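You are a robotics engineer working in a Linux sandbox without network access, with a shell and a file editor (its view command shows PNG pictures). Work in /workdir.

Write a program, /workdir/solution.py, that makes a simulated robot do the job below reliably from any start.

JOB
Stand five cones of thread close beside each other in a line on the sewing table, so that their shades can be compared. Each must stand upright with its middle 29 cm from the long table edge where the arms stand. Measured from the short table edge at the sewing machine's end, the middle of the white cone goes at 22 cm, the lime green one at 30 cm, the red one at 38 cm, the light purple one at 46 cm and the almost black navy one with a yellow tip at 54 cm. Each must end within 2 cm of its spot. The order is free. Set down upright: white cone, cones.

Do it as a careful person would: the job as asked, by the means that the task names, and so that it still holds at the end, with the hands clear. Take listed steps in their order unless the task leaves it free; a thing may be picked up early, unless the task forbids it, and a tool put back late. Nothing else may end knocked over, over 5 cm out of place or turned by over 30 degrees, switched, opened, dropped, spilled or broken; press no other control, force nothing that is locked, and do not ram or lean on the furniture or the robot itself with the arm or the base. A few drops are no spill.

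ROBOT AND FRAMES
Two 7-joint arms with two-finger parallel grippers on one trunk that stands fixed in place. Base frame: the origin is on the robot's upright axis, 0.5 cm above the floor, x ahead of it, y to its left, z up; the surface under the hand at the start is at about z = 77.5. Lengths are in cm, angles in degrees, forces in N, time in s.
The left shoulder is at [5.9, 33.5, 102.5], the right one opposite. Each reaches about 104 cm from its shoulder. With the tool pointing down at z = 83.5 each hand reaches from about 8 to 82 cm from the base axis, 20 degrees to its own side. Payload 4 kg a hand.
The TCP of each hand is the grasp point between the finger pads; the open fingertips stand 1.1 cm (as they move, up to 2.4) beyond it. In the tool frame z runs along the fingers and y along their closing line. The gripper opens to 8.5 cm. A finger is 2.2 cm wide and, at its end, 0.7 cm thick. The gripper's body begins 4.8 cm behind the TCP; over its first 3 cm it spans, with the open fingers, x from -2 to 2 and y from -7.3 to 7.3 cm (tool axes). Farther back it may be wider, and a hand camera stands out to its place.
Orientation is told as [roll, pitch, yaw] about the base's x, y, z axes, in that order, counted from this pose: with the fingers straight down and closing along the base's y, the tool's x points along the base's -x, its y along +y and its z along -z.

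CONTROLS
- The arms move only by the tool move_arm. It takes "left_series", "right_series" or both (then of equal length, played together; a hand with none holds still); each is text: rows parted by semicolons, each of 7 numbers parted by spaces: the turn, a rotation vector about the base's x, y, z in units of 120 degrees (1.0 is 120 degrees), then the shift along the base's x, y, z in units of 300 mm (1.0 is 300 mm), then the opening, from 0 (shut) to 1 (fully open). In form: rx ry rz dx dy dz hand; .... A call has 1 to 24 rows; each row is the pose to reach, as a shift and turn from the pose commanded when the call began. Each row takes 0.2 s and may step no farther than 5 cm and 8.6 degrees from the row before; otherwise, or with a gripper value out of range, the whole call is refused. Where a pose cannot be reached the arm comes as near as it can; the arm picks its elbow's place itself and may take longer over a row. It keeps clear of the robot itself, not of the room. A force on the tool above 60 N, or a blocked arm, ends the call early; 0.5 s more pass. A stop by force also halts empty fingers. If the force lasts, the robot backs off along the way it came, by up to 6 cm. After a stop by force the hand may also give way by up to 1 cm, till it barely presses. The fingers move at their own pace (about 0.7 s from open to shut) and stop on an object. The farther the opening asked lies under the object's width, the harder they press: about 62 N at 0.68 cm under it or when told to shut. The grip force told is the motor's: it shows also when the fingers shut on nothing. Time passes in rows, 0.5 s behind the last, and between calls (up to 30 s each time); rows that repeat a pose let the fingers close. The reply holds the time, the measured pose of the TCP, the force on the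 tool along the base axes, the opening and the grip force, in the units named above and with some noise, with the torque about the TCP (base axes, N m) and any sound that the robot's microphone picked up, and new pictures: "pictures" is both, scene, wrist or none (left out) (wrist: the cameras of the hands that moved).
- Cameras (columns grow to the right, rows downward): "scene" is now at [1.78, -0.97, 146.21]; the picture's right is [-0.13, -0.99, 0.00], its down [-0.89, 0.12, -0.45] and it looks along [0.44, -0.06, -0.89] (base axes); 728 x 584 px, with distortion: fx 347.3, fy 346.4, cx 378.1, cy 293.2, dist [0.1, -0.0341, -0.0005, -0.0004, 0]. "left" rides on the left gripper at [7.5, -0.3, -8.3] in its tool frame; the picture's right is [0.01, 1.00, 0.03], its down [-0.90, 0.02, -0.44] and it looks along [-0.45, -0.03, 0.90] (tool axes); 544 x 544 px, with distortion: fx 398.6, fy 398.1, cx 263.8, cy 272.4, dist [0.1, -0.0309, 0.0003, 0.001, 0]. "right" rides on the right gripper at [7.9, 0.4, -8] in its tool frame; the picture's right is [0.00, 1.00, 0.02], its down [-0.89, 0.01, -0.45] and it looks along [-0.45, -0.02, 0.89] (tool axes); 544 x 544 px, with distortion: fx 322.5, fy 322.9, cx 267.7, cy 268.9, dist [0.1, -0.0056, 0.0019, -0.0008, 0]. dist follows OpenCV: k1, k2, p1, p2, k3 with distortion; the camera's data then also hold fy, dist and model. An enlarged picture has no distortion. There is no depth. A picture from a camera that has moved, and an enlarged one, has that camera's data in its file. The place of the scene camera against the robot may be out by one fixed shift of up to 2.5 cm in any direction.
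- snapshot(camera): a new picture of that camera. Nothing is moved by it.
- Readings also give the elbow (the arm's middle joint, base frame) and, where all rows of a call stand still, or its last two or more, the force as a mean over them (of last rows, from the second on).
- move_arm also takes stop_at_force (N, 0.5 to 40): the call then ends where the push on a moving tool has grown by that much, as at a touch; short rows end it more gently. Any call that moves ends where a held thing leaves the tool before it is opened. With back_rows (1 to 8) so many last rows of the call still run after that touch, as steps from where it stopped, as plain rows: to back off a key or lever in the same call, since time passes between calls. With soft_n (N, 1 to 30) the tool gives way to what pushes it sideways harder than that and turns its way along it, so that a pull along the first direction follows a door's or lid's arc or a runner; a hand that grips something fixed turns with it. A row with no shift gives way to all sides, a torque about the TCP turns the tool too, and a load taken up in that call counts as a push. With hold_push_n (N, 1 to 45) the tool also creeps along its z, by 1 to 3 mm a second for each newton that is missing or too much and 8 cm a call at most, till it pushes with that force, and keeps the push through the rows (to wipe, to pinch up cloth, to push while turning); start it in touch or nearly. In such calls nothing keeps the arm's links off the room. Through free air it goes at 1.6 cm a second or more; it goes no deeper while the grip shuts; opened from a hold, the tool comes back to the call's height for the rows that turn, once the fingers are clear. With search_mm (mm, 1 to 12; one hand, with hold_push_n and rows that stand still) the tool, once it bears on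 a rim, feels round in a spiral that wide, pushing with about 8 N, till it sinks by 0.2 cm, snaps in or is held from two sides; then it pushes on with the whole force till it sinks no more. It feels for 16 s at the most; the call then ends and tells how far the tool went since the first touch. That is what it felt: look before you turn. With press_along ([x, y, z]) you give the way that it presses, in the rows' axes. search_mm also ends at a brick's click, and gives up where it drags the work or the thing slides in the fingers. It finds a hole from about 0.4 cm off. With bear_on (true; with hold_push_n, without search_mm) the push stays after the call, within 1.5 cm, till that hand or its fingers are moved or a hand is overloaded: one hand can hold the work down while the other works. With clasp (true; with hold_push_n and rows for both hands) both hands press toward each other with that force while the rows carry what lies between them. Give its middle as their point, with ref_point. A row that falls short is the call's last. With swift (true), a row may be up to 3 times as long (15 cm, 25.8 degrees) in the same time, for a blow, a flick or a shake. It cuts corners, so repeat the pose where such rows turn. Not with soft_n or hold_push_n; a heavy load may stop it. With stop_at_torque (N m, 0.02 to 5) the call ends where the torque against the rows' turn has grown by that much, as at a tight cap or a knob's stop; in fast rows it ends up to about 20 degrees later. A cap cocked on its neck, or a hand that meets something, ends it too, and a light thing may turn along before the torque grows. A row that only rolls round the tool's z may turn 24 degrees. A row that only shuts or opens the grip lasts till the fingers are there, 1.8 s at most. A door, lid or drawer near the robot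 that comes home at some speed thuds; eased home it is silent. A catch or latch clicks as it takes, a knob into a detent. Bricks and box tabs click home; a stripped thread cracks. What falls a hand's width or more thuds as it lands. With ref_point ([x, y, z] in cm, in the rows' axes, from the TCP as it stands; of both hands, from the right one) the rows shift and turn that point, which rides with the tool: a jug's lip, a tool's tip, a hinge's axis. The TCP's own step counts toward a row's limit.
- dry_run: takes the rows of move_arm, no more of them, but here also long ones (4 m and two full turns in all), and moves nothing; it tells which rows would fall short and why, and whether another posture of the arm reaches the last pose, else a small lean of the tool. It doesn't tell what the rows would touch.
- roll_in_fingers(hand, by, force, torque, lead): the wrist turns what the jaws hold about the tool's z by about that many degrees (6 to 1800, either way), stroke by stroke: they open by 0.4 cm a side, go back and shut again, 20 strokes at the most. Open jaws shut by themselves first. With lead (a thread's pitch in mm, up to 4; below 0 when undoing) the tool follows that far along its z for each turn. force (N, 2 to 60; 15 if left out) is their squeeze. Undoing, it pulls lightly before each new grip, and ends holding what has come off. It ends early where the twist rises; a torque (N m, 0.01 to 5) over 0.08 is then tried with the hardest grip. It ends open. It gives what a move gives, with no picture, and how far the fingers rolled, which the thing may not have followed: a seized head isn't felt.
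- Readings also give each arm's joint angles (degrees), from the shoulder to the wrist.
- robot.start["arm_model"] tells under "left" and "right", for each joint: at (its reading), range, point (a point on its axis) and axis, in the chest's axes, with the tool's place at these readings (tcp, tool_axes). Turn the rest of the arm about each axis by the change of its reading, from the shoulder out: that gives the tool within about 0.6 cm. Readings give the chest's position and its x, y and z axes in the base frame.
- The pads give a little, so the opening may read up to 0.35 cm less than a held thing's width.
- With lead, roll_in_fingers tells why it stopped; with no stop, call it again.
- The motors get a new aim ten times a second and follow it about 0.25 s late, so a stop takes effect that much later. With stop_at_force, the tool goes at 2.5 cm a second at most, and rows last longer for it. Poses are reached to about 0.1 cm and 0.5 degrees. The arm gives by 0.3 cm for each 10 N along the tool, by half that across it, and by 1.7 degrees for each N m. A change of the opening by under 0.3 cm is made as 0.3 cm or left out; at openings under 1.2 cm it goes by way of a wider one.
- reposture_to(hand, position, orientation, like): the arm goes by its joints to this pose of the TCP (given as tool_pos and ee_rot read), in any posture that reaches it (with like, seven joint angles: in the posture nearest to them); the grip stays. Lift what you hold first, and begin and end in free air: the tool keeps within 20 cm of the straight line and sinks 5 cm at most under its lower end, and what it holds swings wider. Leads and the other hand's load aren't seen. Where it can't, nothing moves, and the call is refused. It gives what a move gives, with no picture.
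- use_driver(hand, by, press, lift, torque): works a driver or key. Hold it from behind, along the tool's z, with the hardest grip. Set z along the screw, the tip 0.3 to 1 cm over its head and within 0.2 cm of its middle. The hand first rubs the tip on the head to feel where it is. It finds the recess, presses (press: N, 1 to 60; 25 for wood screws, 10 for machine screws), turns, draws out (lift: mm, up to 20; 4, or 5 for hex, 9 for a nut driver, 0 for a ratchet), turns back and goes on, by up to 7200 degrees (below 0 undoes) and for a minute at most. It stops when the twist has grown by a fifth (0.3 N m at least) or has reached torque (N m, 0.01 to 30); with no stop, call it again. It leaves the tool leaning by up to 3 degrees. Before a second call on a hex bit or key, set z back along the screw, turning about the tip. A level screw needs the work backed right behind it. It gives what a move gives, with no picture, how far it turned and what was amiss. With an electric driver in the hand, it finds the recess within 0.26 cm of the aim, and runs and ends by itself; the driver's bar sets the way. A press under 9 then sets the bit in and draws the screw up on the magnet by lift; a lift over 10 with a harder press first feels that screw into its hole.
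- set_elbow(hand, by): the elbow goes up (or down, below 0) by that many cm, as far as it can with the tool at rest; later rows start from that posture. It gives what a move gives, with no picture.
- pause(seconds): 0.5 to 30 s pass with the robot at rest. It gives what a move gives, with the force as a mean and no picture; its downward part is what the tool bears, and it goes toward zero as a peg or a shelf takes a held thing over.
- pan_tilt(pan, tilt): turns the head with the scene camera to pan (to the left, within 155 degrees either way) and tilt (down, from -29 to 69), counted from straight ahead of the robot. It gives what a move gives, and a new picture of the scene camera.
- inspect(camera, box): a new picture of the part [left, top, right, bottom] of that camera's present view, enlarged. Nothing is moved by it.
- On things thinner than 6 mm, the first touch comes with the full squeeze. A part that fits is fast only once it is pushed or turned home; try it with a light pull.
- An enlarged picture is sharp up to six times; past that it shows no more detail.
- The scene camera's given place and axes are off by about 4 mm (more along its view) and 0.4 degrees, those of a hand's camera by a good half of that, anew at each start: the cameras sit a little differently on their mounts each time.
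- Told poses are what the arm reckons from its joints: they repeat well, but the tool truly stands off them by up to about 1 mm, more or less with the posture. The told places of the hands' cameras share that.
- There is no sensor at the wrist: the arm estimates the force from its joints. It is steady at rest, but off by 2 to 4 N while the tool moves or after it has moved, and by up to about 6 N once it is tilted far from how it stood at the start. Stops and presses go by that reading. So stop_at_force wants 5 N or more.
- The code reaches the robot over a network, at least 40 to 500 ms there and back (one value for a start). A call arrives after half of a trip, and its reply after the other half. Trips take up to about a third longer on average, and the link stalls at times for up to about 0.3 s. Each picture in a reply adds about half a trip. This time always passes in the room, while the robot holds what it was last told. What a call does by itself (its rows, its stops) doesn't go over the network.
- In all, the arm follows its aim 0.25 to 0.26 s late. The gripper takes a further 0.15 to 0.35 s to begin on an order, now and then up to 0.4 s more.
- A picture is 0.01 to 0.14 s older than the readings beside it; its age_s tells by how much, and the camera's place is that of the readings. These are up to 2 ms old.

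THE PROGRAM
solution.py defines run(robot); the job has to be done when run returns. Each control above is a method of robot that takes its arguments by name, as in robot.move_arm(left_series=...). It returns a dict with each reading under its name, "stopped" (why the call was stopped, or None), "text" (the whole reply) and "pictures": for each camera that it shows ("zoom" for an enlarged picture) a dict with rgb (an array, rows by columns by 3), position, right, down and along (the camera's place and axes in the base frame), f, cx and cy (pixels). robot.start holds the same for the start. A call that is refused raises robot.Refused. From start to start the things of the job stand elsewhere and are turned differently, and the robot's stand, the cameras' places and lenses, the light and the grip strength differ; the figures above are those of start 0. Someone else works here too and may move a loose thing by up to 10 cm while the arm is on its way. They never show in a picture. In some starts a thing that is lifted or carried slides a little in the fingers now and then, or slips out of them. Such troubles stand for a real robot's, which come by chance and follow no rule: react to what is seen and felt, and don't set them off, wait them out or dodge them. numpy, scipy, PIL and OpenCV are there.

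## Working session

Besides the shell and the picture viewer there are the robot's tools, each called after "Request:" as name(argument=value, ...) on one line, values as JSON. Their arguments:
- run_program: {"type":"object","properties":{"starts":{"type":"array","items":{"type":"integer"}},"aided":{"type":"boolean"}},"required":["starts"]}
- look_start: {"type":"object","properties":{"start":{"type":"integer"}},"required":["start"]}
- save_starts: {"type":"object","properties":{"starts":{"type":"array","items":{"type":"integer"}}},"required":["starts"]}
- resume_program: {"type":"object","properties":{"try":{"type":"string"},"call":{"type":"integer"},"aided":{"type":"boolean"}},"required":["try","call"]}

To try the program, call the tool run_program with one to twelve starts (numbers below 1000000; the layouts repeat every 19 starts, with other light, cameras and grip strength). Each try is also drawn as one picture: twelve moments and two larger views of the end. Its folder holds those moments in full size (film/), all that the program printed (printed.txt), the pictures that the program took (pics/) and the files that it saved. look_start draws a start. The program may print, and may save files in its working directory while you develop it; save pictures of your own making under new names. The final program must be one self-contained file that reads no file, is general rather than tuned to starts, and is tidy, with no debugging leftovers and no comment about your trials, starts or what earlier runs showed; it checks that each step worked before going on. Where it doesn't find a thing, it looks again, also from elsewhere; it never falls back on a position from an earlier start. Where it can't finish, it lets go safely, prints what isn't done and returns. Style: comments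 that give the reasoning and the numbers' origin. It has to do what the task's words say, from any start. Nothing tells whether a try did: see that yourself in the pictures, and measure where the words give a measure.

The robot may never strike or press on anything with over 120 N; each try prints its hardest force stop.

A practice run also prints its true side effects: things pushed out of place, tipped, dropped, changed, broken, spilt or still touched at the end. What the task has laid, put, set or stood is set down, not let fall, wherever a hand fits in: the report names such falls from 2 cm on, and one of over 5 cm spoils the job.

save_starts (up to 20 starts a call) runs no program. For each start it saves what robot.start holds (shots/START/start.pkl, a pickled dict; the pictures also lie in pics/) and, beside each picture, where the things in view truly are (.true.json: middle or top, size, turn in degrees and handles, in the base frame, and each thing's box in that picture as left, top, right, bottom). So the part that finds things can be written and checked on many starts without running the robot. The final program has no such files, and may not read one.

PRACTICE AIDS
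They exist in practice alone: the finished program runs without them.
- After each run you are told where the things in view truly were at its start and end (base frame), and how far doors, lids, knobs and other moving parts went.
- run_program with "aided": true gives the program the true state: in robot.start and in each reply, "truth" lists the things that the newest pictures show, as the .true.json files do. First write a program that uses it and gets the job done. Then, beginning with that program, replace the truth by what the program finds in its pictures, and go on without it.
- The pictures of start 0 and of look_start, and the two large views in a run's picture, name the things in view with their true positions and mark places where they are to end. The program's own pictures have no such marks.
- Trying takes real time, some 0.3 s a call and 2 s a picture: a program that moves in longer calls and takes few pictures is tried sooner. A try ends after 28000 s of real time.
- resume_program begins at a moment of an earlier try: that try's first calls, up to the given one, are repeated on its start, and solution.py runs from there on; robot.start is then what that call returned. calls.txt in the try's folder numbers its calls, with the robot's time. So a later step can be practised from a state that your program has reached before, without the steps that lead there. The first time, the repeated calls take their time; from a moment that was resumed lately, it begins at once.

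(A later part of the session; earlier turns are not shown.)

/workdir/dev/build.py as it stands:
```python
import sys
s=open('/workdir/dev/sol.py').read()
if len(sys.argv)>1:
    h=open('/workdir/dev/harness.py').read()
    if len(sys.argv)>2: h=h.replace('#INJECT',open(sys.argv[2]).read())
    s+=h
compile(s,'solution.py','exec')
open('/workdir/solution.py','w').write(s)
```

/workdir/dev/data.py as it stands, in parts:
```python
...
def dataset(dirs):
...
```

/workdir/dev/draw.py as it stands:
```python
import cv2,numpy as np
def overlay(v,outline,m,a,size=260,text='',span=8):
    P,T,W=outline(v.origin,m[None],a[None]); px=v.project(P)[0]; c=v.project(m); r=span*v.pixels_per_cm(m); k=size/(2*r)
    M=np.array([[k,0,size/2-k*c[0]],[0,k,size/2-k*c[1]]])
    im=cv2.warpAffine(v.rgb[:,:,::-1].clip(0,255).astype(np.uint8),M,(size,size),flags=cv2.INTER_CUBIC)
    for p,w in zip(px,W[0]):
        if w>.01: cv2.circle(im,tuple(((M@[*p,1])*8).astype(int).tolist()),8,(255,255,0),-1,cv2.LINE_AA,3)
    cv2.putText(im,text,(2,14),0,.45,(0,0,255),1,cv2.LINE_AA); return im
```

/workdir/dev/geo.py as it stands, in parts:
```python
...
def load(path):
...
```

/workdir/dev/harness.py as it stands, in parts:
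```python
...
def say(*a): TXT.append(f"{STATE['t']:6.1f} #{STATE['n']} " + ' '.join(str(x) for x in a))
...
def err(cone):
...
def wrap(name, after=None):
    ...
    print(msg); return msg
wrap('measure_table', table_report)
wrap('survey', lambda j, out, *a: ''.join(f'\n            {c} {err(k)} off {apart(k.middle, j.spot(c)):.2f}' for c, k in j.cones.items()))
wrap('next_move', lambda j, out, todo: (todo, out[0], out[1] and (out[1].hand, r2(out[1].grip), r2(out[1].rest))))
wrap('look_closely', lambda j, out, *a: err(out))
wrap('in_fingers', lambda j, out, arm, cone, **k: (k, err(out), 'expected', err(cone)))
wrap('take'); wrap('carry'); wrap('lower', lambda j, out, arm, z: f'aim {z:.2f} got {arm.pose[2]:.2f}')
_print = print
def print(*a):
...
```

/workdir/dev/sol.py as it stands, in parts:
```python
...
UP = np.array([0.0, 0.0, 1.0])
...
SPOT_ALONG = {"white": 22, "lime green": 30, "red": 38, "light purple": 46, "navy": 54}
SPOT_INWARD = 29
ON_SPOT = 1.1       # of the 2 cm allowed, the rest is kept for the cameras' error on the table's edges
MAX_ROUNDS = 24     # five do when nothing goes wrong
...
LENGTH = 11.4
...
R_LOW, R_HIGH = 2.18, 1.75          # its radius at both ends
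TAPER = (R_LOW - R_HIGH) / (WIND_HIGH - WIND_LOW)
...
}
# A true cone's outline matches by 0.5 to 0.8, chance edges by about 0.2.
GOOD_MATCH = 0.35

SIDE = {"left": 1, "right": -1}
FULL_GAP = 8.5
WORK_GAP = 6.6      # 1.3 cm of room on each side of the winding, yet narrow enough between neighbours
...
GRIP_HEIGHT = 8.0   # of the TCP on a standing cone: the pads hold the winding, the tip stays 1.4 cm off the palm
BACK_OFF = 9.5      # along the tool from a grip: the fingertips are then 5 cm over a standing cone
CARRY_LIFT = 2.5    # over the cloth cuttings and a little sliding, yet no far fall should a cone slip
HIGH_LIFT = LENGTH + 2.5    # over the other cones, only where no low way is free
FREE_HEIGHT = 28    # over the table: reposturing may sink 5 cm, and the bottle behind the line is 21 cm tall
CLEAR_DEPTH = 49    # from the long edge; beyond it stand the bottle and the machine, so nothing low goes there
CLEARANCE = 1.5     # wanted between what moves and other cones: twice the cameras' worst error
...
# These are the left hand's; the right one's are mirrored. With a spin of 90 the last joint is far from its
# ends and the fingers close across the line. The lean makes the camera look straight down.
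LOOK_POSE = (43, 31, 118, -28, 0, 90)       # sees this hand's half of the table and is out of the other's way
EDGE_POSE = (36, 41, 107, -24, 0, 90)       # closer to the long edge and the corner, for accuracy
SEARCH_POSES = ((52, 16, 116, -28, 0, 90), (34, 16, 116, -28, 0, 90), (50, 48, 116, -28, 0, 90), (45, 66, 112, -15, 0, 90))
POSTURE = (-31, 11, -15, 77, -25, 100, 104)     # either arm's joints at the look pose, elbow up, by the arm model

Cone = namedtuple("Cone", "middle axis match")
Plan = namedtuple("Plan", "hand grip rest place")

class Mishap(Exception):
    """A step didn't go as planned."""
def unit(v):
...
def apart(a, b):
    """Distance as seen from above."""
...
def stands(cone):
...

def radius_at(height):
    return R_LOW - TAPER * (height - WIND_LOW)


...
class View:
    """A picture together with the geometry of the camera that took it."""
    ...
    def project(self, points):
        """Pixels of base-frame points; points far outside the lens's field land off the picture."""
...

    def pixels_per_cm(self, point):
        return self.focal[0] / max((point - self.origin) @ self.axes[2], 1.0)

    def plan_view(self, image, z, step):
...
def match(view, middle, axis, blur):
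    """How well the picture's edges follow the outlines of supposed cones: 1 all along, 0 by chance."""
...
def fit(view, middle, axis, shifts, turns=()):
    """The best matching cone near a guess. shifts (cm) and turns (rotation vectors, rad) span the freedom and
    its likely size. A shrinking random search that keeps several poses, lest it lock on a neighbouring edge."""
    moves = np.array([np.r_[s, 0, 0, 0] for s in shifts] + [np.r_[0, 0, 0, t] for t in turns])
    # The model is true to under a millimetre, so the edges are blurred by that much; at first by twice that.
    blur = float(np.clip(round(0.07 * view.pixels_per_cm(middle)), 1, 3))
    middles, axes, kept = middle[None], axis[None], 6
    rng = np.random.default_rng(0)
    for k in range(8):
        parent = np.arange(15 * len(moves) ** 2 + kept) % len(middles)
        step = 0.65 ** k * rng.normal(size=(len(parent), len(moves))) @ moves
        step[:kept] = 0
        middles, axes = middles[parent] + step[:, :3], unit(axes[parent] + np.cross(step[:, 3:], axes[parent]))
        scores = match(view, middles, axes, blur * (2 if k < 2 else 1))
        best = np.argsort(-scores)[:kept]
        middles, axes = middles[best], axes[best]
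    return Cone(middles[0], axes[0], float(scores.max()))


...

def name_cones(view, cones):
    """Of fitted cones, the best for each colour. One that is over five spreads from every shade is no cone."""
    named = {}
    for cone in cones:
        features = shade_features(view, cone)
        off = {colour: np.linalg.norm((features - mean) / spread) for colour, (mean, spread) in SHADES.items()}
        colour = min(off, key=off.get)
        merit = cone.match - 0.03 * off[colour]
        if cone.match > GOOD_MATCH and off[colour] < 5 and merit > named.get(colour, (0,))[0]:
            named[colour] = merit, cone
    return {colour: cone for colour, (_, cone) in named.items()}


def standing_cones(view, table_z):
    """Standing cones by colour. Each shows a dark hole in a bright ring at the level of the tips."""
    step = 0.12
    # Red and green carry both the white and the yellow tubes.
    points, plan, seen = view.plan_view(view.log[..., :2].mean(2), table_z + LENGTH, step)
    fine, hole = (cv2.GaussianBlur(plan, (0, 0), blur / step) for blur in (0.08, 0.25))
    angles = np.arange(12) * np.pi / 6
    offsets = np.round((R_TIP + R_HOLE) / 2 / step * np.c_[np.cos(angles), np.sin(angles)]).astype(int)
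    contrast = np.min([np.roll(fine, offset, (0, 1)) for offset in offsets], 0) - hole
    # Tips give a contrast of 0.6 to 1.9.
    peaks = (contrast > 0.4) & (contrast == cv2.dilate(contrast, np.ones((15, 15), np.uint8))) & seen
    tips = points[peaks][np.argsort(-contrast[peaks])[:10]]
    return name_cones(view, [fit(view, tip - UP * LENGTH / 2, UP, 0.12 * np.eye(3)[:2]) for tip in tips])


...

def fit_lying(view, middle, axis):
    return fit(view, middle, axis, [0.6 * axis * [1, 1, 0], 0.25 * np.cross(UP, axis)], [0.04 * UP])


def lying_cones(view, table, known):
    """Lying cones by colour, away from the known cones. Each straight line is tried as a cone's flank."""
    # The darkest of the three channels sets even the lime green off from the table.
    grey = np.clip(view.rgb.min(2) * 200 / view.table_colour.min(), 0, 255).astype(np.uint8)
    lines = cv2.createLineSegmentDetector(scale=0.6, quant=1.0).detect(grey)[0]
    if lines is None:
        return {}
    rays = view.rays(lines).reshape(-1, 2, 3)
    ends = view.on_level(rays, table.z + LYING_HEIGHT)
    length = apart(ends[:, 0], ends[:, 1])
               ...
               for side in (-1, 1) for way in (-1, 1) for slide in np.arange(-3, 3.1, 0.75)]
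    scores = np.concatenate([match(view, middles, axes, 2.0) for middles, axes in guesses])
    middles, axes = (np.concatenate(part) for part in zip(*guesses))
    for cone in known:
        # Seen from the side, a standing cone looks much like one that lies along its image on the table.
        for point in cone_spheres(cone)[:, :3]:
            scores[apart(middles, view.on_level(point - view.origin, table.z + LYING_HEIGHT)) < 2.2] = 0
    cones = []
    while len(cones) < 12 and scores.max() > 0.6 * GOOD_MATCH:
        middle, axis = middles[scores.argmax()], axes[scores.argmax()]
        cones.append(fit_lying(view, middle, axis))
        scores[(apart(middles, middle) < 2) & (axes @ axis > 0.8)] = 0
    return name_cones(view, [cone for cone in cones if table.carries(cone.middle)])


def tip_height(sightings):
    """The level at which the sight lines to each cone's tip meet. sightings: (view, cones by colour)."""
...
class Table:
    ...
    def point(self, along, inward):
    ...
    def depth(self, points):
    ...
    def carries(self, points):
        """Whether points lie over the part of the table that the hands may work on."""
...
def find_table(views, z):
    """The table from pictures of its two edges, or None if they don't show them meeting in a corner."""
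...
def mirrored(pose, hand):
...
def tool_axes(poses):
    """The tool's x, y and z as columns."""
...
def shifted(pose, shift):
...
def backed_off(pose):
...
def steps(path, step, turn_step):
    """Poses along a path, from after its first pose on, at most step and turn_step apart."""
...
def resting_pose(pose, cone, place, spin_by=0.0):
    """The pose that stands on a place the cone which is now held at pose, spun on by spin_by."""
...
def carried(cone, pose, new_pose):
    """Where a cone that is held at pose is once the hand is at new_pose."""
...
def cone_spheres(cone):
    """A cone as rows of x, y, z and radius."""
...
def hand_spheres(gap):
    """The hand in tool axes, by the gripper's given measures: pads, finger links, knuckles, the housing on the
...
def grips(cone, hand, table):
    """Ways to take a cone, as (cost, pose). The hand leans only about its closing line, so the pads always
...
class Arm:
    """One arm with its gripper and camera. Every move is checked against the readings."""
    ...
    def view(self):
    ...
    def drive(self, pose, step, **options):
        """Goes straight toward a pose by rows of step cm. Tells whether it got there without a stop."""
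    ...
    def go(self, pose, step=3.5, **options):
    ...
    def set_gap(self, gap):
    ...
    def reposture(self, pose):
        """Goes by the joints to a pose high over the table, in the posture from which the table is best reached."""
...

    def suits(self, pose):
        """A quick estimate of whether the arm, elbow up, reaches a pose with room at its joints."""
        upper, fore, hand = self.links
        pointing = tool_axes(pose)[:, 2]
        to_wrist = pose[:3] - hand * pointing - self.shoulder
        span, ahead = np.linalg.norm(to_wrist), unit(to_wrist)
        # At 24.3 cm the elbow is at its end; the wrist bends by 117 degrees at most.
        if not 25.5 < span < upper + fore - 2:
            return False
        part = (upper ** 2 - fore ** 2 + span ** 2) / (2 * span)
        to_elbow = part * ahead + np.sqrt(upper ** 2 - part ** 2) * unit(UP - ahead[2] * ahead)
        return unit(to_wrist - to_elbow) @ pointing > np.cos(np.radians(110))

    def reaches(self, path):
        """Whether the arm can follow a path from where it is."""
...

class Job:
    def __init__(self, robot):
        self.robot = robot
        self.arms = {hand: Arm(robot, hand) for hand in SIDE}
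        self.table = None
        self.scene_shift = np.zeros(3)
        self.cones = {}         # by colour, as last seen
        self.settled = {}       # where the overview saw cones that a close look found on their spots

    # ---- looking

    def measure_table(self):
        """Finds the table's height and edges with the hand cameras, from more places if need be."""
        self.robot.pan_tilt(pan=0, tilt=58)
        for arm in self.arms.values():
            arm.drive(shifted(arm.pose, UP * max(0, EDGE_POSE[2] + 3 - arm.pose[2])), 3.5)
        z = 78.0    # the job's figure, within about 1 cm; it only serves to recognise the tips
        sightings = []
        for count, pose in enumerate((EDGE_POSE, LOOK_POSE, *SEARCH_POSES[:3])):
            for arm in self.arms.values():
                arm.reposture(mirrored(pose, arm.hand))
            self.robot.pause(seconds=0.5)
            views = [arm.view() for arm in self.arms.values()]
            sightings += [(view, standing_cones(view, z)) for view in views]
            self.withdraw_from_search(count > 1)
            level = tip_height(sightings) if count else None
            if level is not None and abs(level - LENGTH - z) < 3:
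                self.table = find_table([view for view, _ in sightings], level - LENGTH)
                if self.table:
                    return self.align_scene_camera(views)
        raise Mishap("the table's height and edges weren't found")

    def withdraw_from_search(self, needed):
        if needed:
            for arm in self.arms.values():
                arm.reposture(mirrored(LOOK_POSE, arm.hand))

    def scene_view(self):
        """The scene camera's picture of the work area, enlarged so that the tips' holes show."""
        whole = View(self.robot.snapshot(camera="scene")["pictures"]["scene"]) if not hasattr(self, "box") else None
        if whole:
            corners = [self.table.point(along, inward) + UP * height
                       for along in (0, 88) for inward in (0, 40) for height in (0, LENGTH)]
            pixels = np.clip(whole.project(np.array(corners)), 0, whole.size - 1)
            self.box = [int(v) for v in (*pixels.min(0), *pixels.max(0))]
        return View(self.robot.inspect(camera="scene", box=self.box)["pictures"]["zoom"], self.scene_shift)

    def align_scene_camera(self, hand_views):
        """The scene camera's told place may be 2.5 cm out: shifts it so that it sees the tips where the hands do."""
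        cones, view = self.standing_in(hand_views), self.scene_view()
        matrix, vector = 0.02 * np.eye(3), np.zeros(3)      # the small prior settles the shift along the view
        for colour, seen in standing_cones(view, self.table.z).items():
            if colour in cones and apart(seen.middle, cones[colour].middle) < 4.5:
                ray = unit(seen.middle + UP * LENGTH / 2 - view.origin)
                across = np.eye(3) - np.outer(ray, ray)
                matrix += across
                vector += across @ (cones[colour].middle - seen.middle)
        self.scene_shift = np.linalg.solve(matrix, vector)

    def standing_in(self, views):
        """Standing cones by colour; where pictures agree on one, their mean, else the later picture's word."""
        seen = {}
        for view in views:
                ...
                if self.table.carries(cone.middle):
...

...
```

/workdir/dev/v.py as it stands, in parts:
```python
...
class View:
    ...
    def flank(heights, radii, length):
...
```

```bash
cd /workdir; cat > dev/t10.py <<'E'
import sys,glob; sys.path.insert(0,'dev')
from sol import *; import sol; from data import *; from geo import load
src=open('dev/sol.py').read()
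for dd in sorted(glob.glob('runs/00[678]_*')):
    D=[d for d in dataset([dd]) if d['tag']=='measure_table' and d['cam'] in('left','right')][:4]
    V=[View(load(d['file'])) for d in D]; S=[(v,standing_cones(v,78.)) for v in V]
    info=[]
    for colour in SPOT_ALONG:
        lines=[(view.origin,unit(c[colour].middle+UP*LENGTH/2-view.origin)) for view,c in S if colour in c]
        across=[np.eye(3)-np.outer(r,r) for _,r in lines]
        if len(lines)>1:
            ev=np.linalg.eigvalsh(sum(across))[0]; p=np.linalg.solve(sum(across),sum(m@o for m,(o,_) in zip(across,lines)))
            info.append(f"{colour[-4:]} n{len(lines)} ev{ev:.3f} dz{p[2]-LENGTH-D[0]['z0']:+.2f}")
        else: info.append(f"{colour[-4:]} n{len(lines)}")
    print(dd[9:].ljust(8),find_table(V,D[0]['z0']) is not None,' | '.join(info))
E
python dev/t10.py; python dev/mont.py dev/m0.png 4 0.6 $(ls runs/007_start5/pics/*.png | grep -e left -e right | sed -n 3,6p)
```

```text
start0   True hite n2 ev0.077 dz+0.18 | reen n1 | red n1 | rple n2 ev0.064 dz+0.01 | navy n1
start1   True hite n2 ev0.073 dz+0.20 | reen n2 ev0.662 dz-0.46 | red n1 | rple n1 | navy n1
start2   True hite n2 ev0.062 dz-0.06 | reen n1 | red n2 ev0.074 dz+0.07 | rple n2 ev0.084 dz+0.24 | navy n1
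start4   True hite n2 ev0.077 dz-0.16 | reen n2 ev0.649 dz-0.66 | red n1 | rple n2 ev0.066 dz-0.39 | navy n1
start5   True hite n2 ev0.055 dz-0.60 | reen n0 | red n1 | rple n1 | navy n1
start6   True hite n2 ev0.079 dz+0.28 | reen n2 ev0.622 dz-0.59 | red n1 | rple n2 ev0.074 dz+0.03 | navy n2 ev0.073 dz-0.04
start7   True hite n2 ev0.087 dz-0.15 | reen n1 | red n1 | rple n2 ev0.056 dz+0.12 | navy n1
start8   True hite n2 ev0.073 dz-0.30 | reen n1 | red n1 | rple n2 ev0.077 dz-0.20 | navy n2 ev0.061 dz-0.40
start9   True hite n1 | reen n2 ev0.632 dz-0.52 | red n1 | rple n2 ev0.057 dz-0.06 | navy n1
start12  True hite n1 | reen n2 ev0.678 dz+0.40 | red n1 | rple n2 ev0.081 dz+0.28 | navy n2 ev0.074 dz+0.19
start14  True hite n2 ev0.073 dz-0.09 | reen n2 ev0.629 dz-0.70 | red n1 | rple n2 ev0.068 dz-0.55 | navy n2 ev0.065 dz-0.56
start17  True hite n2 ev0.077 dz-0.74 | reen n1 | red n1 | rple n2 ev0.088 dz+0.31 | navy n1
```

View /workdir/dev/m0.png

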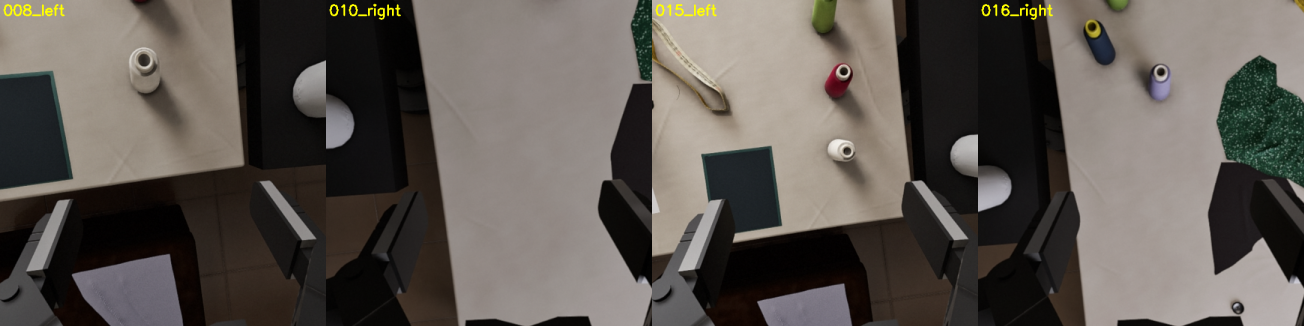

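```bash
cd /workdir; cp dev/sol.py dev/sol_v1.py; python - <<'E'
s=open('dev/sol.py').read()
def rep(a,b,n=1):
    global s
    assert s.count(a)==n,(a,s.count(a)); s=s.replace(a,b)
rep('ON_SPOT = 1.1       # of the 2 cm allowed, the rest is kept for the cameras\' error on the table\'s edges',
    'ON_SPOT = 0.8       # of the 2 cm allowed; the rest is kept for the cameras\' error on cone and table edges')
rep('''# A true cone's outline matches by 0.5 to 0.8, chance edges by about 0.2.
GOOD_MATCH = 0.35
''','''# A true cone's outline matches by 0.35 to 0.8, chance edges by up to 0.2. Lying cones are sought at so many
# more places and turns that chance gets further.
GOOD_MATCH, GOOD_LYING_MATCH = 0.27, 0.35
''')
rep('''HIGH_LIFT = LENGTH + 2.5    # over the other cones, only where no low way is free
''','''CHECK_STEP = 3.2    # carried between checks of the grip: dragged that far, a cone leans by less than it takes to topple
MAX_SLIDE = 1.0     # in the fingers; after that the cone is set down and taken anew
MAX_LEAN = 10       # at letting go: a cone topples from 19 degrees on, and the hand camera tells a lean within 8
''')
rep("The lean makes the camera look straight down.","A lean of 27 makes the camera look straight down.")
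rep("LOOK_POSE = (43, 31, 118, -28, 0, 90)       # sees this hand's half of the table and is out of the other's way",
    "LOOK_POSE = (43, 31, 118, -19, 0, 90)       # sees a good half of the work and is out of the other hand's way")
rep("POSTURE = (-31, 11, -15, 77, -25, 100, 104) ","POSTURE = (-25, 11, -15, 77, -17, 100, 97)  ")
rep('''    # The model is true to under a millimetre, so the edges are blurred by that much; at first by twice that.
    blur = float(np.clip(round(0.07 * view.pixels_per_cm(middle)), 1, 3))
''','''    blur = view.fitting_blur(middle)
''')
rep('''    def pixels_per_cm(self, point):
        return self.focal[0] / max((point - self.origin) @ self.axes[2], 1.0)
''','''    def fitting_blur(self, point):
        """The blur in pixels that covers the error of the cones' shape, 0.7 mm, at a point."""
        return float(np.clip(round(0.07 * self.focal[0] / max((point - self.origin) @ self.axes[2], 1.0)), 1, 3))
''')
rep("def name_cones(view, cones):","def name_cones(view, cones, least_match):")
rep("if cone.match > GOOD_MATCH and off[colour] < 5","if cone.match > least_match and off[colour] < 5")
rep("    return name_cones(view, [fit(view, tip - UP * LENGTH / 2, UP, 0.12 * np.eye(3)[:2]) for tip in tips])",
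    "    return name_cones(view, [fit(view, tip - UP * LENGTH / 2, UP, 0.12 * np.eye(3)[:2]) for tip in tips], GOOD_MATCH)")
rep('''def fit_lying(view, middle, axis):
    return fit(view, middle, axis, [0.6 * axis * [1, 1, 0], 0.25 * np.cross(UP, axis)], [0.04 * UP])


def lying_cones(view, table, known):
    """Lying cones by colour, away from the known cones. Each straight line is tried as a cone's flank."""''',
'''def lying_cones(view, table, known):
    """Lying cones by colour, away from the known things. Each straight line is tried as a cone's flank."""''')
rep("scores.max() > 0.6 * GOOD_MATCH:","scores.max() > 0.6 * GOOD_LYING_MATCH:")
rep("        cones.append(fit_lying(view, middle, axis))","        cones.append(fit(view, middle, axis, [0.6 * axis * [1, 1, 0], 0.25 * np.cross(UP, axis)], [0.04 * UP]))")
rep('''    return name_cones(view, [cone for cone in cones if table.carries(cone.middle)])
''','''    return name_cones(view, [cone for cone in cones if table.carries(cone.middle)], GOOD_LYING_MATCH)


def held_cone(view, pose, cone):
    """The cone in a hand's picture. Between flat pads it can only have slid along itself and pivoted about
    the closing line, so all of these are tried."""
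    closing = tool_axes(pose)[:, 1]
    pivot, slide, play = (grid.reshape(-1, 1) for grid in np.meshgrid(
        np.radians(np.arange(-40, 41, 2)), np.arange(-1, 3.6, 0.25), (-0.15, 0, 0.15)))
    turns = Rotation.from_rotvec(pivot * closing)
    middles = pose[:3] + turns.apply(cone.middle - pose[:3] - slide * cone.axis) + play * closing
    axes = turns.apply(cone.axis)
    best = match(view, middles, axes, 1.5 * view.fitting_blur(cone.middle)).argmax()
    middle, axis = middles[best], axes[best]
    return fit(view, middle, axis, [0.07 * np.cross(closing, axis), 0.08 * closing, 0.15 * axis], [0.012 * closing])
''')
rep('''def radius_at(height):''','''def lean_of(cone):
    return np.degrees(np.arccos(np.clip(cone.axis[2], -1, 1)))


def radius_at(height):''')
rep('''    def suits(self, pose):''','''    def view_from(self, pose):
        """A picture from one of the left hand's poses, mirrored for the right; the hand ends at its look pose."""
        self.reposture(mirrored(pose, self.hand))
        self.robot.pause(seconds=0.5)       # a picture is older than its camera's place, so the arm must be still
        view = self.view()
        self.reposture(mirrored(LOOK_POSE, self.hand))
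        return view

    def suits(self, pose):''')
s=s[:s.index('class Job:')]+'''class Job:
    def __init__(self, robot):
        self.robot = robot
        self.arms = {hand: Arm(robot, hand) for hand in SIDE}
        self.table = None
        self.scene_box, self.scene_shift = None, np.zeros(3)
        self.cones = {}         # by colour, as last seen
        self.settled = {}       # where the overview saw cones that a close look found on their spots
        self.mirages = []       # what the overview took for lying cones and a close look didn't

    # ---- looking

    def measure_table(self):
        """Finds the table's height and edges with the hand cameras, from more places if need be."""
        for arm in self.arms.values():
            arm.drive(shifted(arm.pose, UP * max(0, EDGE_POSE[2] + 3 - arm.pose[2])), 3.5)
        z = 78.0    # the job's figure, within about 1 cm; it only serves to recognise the tips
        sightings = []
        for pose in (EDGE_POSE, LOOK_POSE, *SEARCH_POSES):
            for arm in self.arms.values():
                view = arm.view_from(pose)
                sightings.append((view, standing_cones(view, z)))
            level = tip_height(sightings) if pose != EDGE_POSE else None
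            if level is not None and abs(level - LENGTH - z) < 3:
                self.table = find_table([view for view, _ in sightings], level - LENGTH)
                if self.table:
                    return
        raise Mishap("the table's height and edges weren't found")

    def aim_scene_camera(self):
        """Frames the work. The camera's told place may be 2.5 cm out, so it is shifted till it sees the tips
        where the hand cameras do."""
        whole = View(self.robot.pan_tilt(pan=0, tilt=58)["pictures"]["scene"])
        corners = [self.table.point(along, inward) + UP * height
                   for along in (0, 88) for inward in (0, 40) for height in (0, LENGTH)]
        pixels = np.clip(whole.project(np.array(corners)), 0, whole.size - 1)
        self.scene_box = [int(v) for v in (*pixels.min(0), *pixels.max(0))]
        cones, view = self.standing_in([arm.view() for arm in self.arms.values()]), self.scene_view()
        matrix, vector = 0.02 * np.eye(3), np.zeros(3)      # the small prior settles the shift along the view
        for colour, seen in standing_cones(view, self.table.z).items():
            # A slanting view makes up to 5 cm of that shift; a cone that is farther off was moved meanwhile.
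            if colour in cones and apart(seen.middle, cones[colour].middle) < 5:
                ray = unit(seen.middle + UP * LENGTH / 2 - view.origin)
                across = np.eye(3) - np.outer(ray, ray)
                matrix += across
                vector += across @ (cones[colour].middle - seen.middle)
        self.scene_shift = np.linalg.solve(matrix, vector)

    def scene_view(self):
        """The scene camera's picture of the work, enlarged so that the tips' holes show."""
        return View(self.robot.inspect(camera="scene", box=self.scene_box)["pictures"]["zoom"], self.scene_shift)

    def standing_in(self, views):
        """Standing cones by colour; where pictures agree on one, their mean, else the later picture's word."""
        seen = {}
        for view in views:
            for colour, cone in standing_cones(view, self.table.z).items():
                if self.table.carries(cone.middle):
                    seen[colour] = [c for c in seen.get(colour, []) if apart(c.middle, cone.middle) < 2] + [cone]
        return {colour: cones[-1]._replace(middle=np.mean([c.middle for c in cones], 0))
                for colour, cones in seen.items()}

    def cones_in(self, views, wanted):
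        """All standing cones in the pictures, and those of the wanted colours that lie."""
        standing, lying = self.standing_in(views), {}
        missing = set(wanted) - set(standing)
        for view in views if missing else ():
            for colour, cone in lying_cones(view, self.table, [*standing.values(), *self.mirages]).items():
                if colour in missing and (colour not in lying or cone.match > lying[colour].match):
                    lying[colour] = cone
        return {**lying, **standing}

    def survey(self):
        """Finds all cones afresh, from other places too if some don't show from the look poses."""
        self.cones = self.cones_in([self.scene_view()] + [arm.view() for arm in self.arms.values()], SPOT_ALONG)
        for pose in SEARCH_POSES:
            for arm in self.arms.values():
                missing = set(SPOT_ALONG) - set(self.cones)
                if missing:
                    self.cones = {**self.cones_in([arm.view_from(pose)], missing), **self.cones}

    def look_closely(self, arm, colour):
        """Updates the cones under a hand and returns the one of that colour."""
        seen = self.cones_in([arm.view()], [colour])
        self.cones.update(seen)
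        if colour not in seen:
            if not stands(self.cones[colour]):
                self.mirages.append(self.cones[colour])
            raise Mishap(f"the {colour} cone isn't where it was seen")
        return seen[colour]

    # ---- planning

    def spot(self, colour):
        return self.table.point(SPOT_ALONG[colour], SPOT_INWARD)

    def on_spot(self, colour):
        cone = self.cones.get(colour)
        if cone is None or not stands(cone):
            return False
        unmoved = colour in self.settled and apart(cone.middle, self.settled[colour]) < 0.3
        return unmoved or apart(cone.middle, self.spot(colour)) < ON_SPOT

    def obstacles(self, colour):
        return np.reshape([cone_spheres(cone) for other, cone in self.cones.items() if other != colour], (-1, 4))

    def room_at(self, colour, points):
        """How far points are from the axes of the other cones, as seen from above."""
        return apart(points[..., None, :], self.obstacles(colour)).min(-1, initial=np.inf)

    def clearance(self, colour, path, gap, grip=None):
        """The least room along a path between the hand, with the cone if it is held as at grip, and the other
        cones. Negative also if the hand would come near the table or low over its far part."""
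        spheres = hand_spheres(gap)
        bulky = np.flatnonzero(spheres[:, 3] > 2)
        if grip is not None:
            held = cone_spheres(self.cones[colour])
            spheres = np.r_[spheres, np.c_[(held[:, :3] - grip[:3]) @ tool_axes(grip), held[:, 3]]]
        poses = steps([path[0], *path], 1.0, 6)
        centres = poses[:, None, :3] + spheres[:, :3] @ np.swapaxes(tool_axes(poses), 1, 2)
        radii = spheres[:, 3]
        over_table = centres[..., 2] - radii - self.table.z
        too_far = (self.table.depth(centres) + radii > CLEAR_DEPTH) & (over_table < FREE_HEIGHT - 5)
        if over_table[:, bulky].min() < CLEARANCE or too_far.any():
            return -1.0
        others = self.obstacles(colour)
        distances = np.linalg.norm(centres[:, :, None] - others[:, :3], axis=-1)
        return (distances - radii[:, None] - others[:, 3]).min(initial=np.inf)

    def ways(self, colour, start, end):
        """Lists of places that lead from start to end round the other cones, the roomy and short ones first."""
        vias = [self.table.point(along, inward) for along in range(6, 84, 3) for inward in range(5, 35, 3)]
        before = end - 8 * self.table.inward     # from here a cone enters the line squarely
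        ways = []
        for group in ([[start, end]], [[start, before, end]], [[start, via, end] for via in vias],
                      [[start, via, before, end] for via in vias]):
            corners = np.array(group)
            points = np.concatenate([corners[:, :-1] + t * np.diff(corners, axis=1) for t in np.linspace(0, 1, 20)], 1)
            # Two cones touch at 4.4 cm between their axes; more than twice the clearance is no gain.
            tightness = np.maximum(2 * R_LOW + 2 * CLEARANCE - self.room_at(colour, points), 0)
            length = apart(corners[:, 1:], corners[:, :-1]).sum(1)
            cost = length + 10 * tightness.max(1) + 20 * tightness.mean(1) + 2 * corners.shape[1]
            ways += [(cost[k], corners[k]) for k in np.argsort(cost)[:3]]
        return [way for _, way in sorted(ways, key=lambda way: way[0])]

    def route(self, colour, grip, rest, place):
        """The poses from a grip to just over its resting pose, or None if there is no room."""
        cone = self.cones[colour]
        under = cone.middle * [1, 1, 0] + self.table.z * UP
        lift = CARRY_LIFT * UP
        # Cones that stand close at either end can't be given more room than they have.
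        wanted = min(CLEARANCE, *(self.clearance(colour, [pose], 2 * R_LOW, grip) - 0.3 for pose in (grip, rest)))
        for way in self.ways(colour, under, place):
            if stands(cone):
                spins = np.linspace(0, rest[5] - grip[5], len(way))
                path = [resting_pose(grip, cone, via + lift, spin) for via, spin in zip(way, spins)]
            else:
                # It is carried as it lies and righted over its place, where the foot swings down within the lift.
                path = [shifted(grip, via - under + lift) for via in way] + [shifted(rest, lift)]
            if self.clearance(colour, [grip, *path], 2 * R_LOW, grip) > max(wanted, -0.5):
                return path
        return None

    def approach(self, grip):
        """The poses before a grip: the hand takes its lean and spin above all cones, then comes straight down."""
        near = backed_off(grip)
        return [shifted(near, UP * max(0, self.table.z + GRIP_HEIGHT + BACK_OFF - near[2])), near]

    def plan(self, colour, places):
        """The easiest way to stand a cone on one of the places (earlier ones preferred), or None."""
        cone = self.cones[colour]

        def access_cost(arm, pose):
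            """What it costs to get the open fingers to a pose or away from it; infinite where they can't."""
            path = [*self.approach(pose), pose]
            room = self.clearance(colour, path, WORK_GAP) if all(arm.suits(p) for p in path) else -1
            return 30 * max(CLEARANCE - room, 0) + apart(pose, arm.shoulder) / 4 if room > 0.3 else np.inf

        options = []
        for arm in self.arms.values():
            takes = [(cost + access_cost(arm, grip), grip) for cost, grip in grips(cone, arm.hand, self.table)]
            for cost, grip in sorted((take for take in takes if take[0] < np.inf), key=lambda take: take[0])[:8]:
                for rank, place in enumerate(places):
                    for spin_by in (0, -25, 25, -50, 50, -90, 90, -135, 135):
                        rest = resting_pose(grip, cone, place, spin_by)
                        if -10 < SIDE[arm.hand] * rest[5] < 310:
                            total = cost + 3 * rank + abs(spin_by) / 12 + access_cost(arm, rest)
                            options.append((total, Plan(arm, grip, rest, place)))
        for total, plan in sorted(options, key=lambda option: option[0])[:80]:
            path = self.route(colour, plan.grip, plan.rest, plan.place) if total < np.inf else None
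            if path and plan.arm.reaches([*self.approach(plan.grip), plan.grip, *path, plan.rest, backed_off(plan.rest)]):
                return plan
        return None

    def free_places(self, colour, near):
        """Bare places in front of the line with room all round, nearest to a point first."""
        places = [self.table.point(along, inward) for along in range(12, 70, 6) for inward in (10, 15, 20)]
        return sorted((p for p in places if self.room_at(colour, p) > 8), key=lambda p: apart(p, near))[:6]

    def spot_is_free(self, colour):
        return self.room_at(colour, self.spot(colour)) > 2 * R_LOW + CLEARANCE

    def next_move(self, todo):
        """The colour to move and its plan: lying cones first, then short ways, making room when nothing else goes."""
        todo = sorted(todo, key=lambda c: (stands(self.cones[c]), apart(self.cones[c].middle, self.spot(c))))
        for colour in todo:
            if stands(self.cones[colour]):
                plan = self.plan(colour, [self.spot(colour)]) if self.spot_is_free(colour) else None
            else:
                plan = self.plan(colour, self.free_places(colour, self.cones[colour].middle))
            if plan:
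                return colour, plan
        for colour in todo:
            # In the way is the cone on the spot or else one right beside the cone. Failing that, neither hand
            # reaches both the cone and its spot, and it is handed on by way of a place near the spot.
            crowded = self.cones[colour].middle if self.spot_is_free(colour) else self.spot(colour)
            near = {c: apart(crowded, cone_spheres(cone)).min() for c, cone in self.cones.items() if c != colour}
            for blocker in [c for c in sorted(near, key=near.get) if near[c] < 10] + [colour]:
                places = self.free_places(blocker, self.spot(blocker))
                plan = self.plan(blocker, [p for p in places if apart(p, self.cones[blocker].middle) > 5])
                if plan:
                    return blocker, plan
        return None, None

    # ---- acting

    def inspect_lying(self, colour):
        """Which end is the tip is only sure from close above."""
        middle = self.cones[colour].middle
        arm = min(self.arms.values(), key=lambda a: abs(apart(a.shoulder, middle) - 40))
        # The camera rides 7.5 cm to the inner side of the hand; this puts the cone nearly under it.
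        arm.go(mirrored((0, 3, 20, -12, 0, 90), arm.hand) + np.r_[middle[:2], self.table.z, 0, 0, 0])
        self.look_closely(arm, colour)
        self.withdraw(arm)

    def take(self, colour, plan):
        """Grips a cone after a look from just above and another with the fingers round it. Returns it as it is
        held, or None if the close look finds it on its spot after all."""
        arm, expected = plan.arm, self.cones[colour]
        arm.opening = WORK_GAP / FULL_GAP
        arm.go(self.approach(plan.grip)[0])
        cone = self.look_closely(arm, colour) if stands(expected) else expected
        if apart(cone.middle, expected.middle) > 1.5 or stands(cone) != stands(expected):
            raise Mishap(f"the {colour} cone has moved")
        if stands(cone) and max(apart(p, self.spot(colour)) for p in (cone.middle, plan.place)) < 0.7 * ON_SPOT:
            self.settled[colour] = expected.middle
            return None
        grip = shifted(plan.grip, cone.middle - expected.middle)
        if self.clearance(colour, [backed_off(grip), grip], WORK_GAP) < 0:
            raise Mishap(f"another cone is now too near the {colour} one")
        arm.go(backed_off(grip))
        arm.go(grip, stop_at_force=8)
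        seen = fit(arm.view(), cone.middle, cone.axis, 0.3 * np.eye(3))
        if seen.match < GOOD_MATCH or apart(seen.middle, cone.middle) > 1.0:
            raise Mishap(f"the {colour} cone isn't between the fingers")
        arm.set_gap(0)
        if not arm.holds:
            raise Mishap(f"the fingers didn't close on the {colour} cone")
        # The pads have drawn the cone to their middle.
        closing = tool_axes(arm.pose)[:, 1]
        return cone._replace(middle=cone.middle - closing * ((cone.middle - arm.pose[:3]) @ closing))

    def carry(self, colour, plan, cone):
        """Carries a gripped cone to just over its place."""
        arm = plan.arm
        grip, gap = arm.pose, arm.gap
        # Someone may have moved another cone since the overview.
        self.cones.update(self.standing_in([self.scene_view()] + [a.view() for a in self.arms.values() if a is not arm]))
        self.cones[colour] = cone
        rest = resting_pose(grip, cone, plan.place, plan.rest[5] - resting_pose(grip, cone, plan.place)[5])
        path = self.route(colour, grip, rest, plan.place)
        if not path or self.clearance(colour, [rest, backed_off(rest)], WORK_GAP) < 0 or not arm.reaches([*path, rest]):
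            raise Mishap(f"the way for the {colour} cone is no longer free")
        for pose in steps([grip, *path], CHECK_STEP, 30):
            arm.go(pose, step=CHECK_STEP / 2)
            if not arm.holds:
                raise Mishap(f"the {colour} cone slipped out")
            # The winding tapers, so the jaws close in as a cone slides down between them.
            if gap - arm.gap > 2 * TAPER * MAX_SLIDE and lean_of(carried(cone, grip, pose)) < MAX_LEAN:
                raise Mishap(f"the {colour} cone slid in the fingers")

    def set_down(self, arm, cone):
        """Lowers a held cone until the table bears it, first setting it straight if it has pivoted."""
        seen = held_cone(arm.view(), arm.pose, cone)
        if stands(cone) and seen.match > GOOD_MATCH and lean_of(seen) > MAX_LEAN:
            foot = seen.middle - seen.axis * LENGTH / 2
            foot[2] = max(foot[2], self.table.z + 1)    # so that the foot's rim swings clear
            start = arm.pose
            arm.drive(resting_pose(start, seen, foot), CHECK_STEP / 2)
            cone = carried(seen, start, arm.pose)
        spheres = cone_spheres(cone)
        z = arm.pose[2] - (spheres[:, 2] - spheres[:, 3]).min() + self.table.z
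        # The force reading drifts by up to 4 N, so a stop well above z is tested once more, and harder.
        for force in (6, 10):
            arm.drive(shifted(arm.pose, UP * (z - 1.5 - arm.pose[2])), 3.5, stop_at_force=force)
            if arm.pose[2] < z + 0.3 or not arm.holds:
                return

    def withdraw(self, arm):
        """Lets go, backs out along the fingers, rises over everything and returns to the look pose."""
        look = mirrored(LOOK_POSE, arm.hand)
        if arm.opening == 0:
            arm.set_gap(WORK_GAP)
        if arm.pose[2] < self.table.z + LENGTH + 4:
            arm.drive(backed_off(arm.pose), 2.5)
        for height, share in ((GRIP_HEIGHT + BACK_OFF, 0), (FREE_HEIGHT, 0.3)):
            if arm.pose[2] < self.table.z + height - 1:
                toward_look = share * (look - arm.pose)[:3] * [1, 1, 0]
                arm.drive(shifted(arm.pose, toward_look + UP * (self.table.z + height - arm.pose[2])), 3.5)
        if arm.opening < 1:
            arm.set_gap(FULL_GAP)
        arm.reposture(look)

    def move(self, colour, plan):
        cone = self.take(colour, plan)
        if cone is None:
            return
        grip = plan.arm.pose
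        try:
            self.carry(colour, plan, cone)
        finally:
            # If the carrying ended early, the cone is set down where it is rather than let fall.
            if plan.arm.holds:
                self.set_down(plan.arm, carried(cone, grip, plan.arm.pose))

    def work(self):
        """Rounds of looking and moving one cone, until a look shows all five on their spots."""
        self.measure_table()
        self.aim_scene_camera()
        for rounds_left in range(MAX_ROUNDS, -1, -1):
            self.survey()
            todo = [colour for colour in self.cones if not self.on_spot(colour)]
            if not todo or not rounds_left:
                return
            try:
                for colour in [c for c in todo if not stands(self.cones[c])]:
                    self.inspect_lying(colour)
                colour, plan = self.next_move(todo)
                if plan is None:
                    return
                self.move(colour, plan)
            except (Mishap, self.robot.Refused) as trouble:
                print(f"Looking again: {trouble}")
            finally:
                for arm in self.arms.values():
                    self.withdraw(arm)

    def report(self):
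        for colour in SPOT_ALONG:
            cone = self.cones.get(colour)
            if cone is None:
                print(f"Not done: the {colour} cone wasn't found.")
            elif not stands(cone):
                print(f"Not done: the {colour} cone lies on the table.")
            else:
                verdict = "Done" if self.on_spot(colour) else "Not done"
                print(f"{verdict}: the {colour} cone stands {apart(cone.middle, self.spot(colour)):.1f} cm from its spot.")


def run(robot):
    job = Job(robot)
    try:
        job.work()
    except (Mishap, robot.Refused) as trouble:
        print(f"Stopped: {trouble}")
    job.report()
'''
rep('Plan = namedtuple("Plan", "hand grip rest place")','Plan = namedtuple("Plan", "arm grip rest place")')
open('dev/sol.py','w').write(s)
h=open('dev/harness.py').read()
h=h.replace("out[1].hand,","out[1].arm.hand,")
h=h.replace("""wrap('in_fingers', lambda j, out, arm, cone, **k: (k, err(out), 'expected', err(cone)))
""","""_held = held_cone
def held_cone(view, pose, cone):
    out = _held(view, pose, cone); say('HELD', err(out), 'expected', err(cone)); return out
""")
h=h.replace("wrap('lower', lambda j, out, arm, z: f'aim {z:.2f} got {arm.pose[2]:.2f}')","wrap('set_down')")
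h=h.replace("wrap('measure_table', table_report)","wrap('measure_table'); wrap('aim_scene_camera', table_report)")
open('dev/harness.py','w').write(h)
E
sed -i 's/span\*v.pixels_per_cm(m)/span*v.focal[0]\/((m-v.origin)@v.axes[2])/' dev/draw.py; python dev/build.py h; python -m pyflakes dev/sol.py 2>&1 | head
```

```text
python3.13: No module named pyflakes
```

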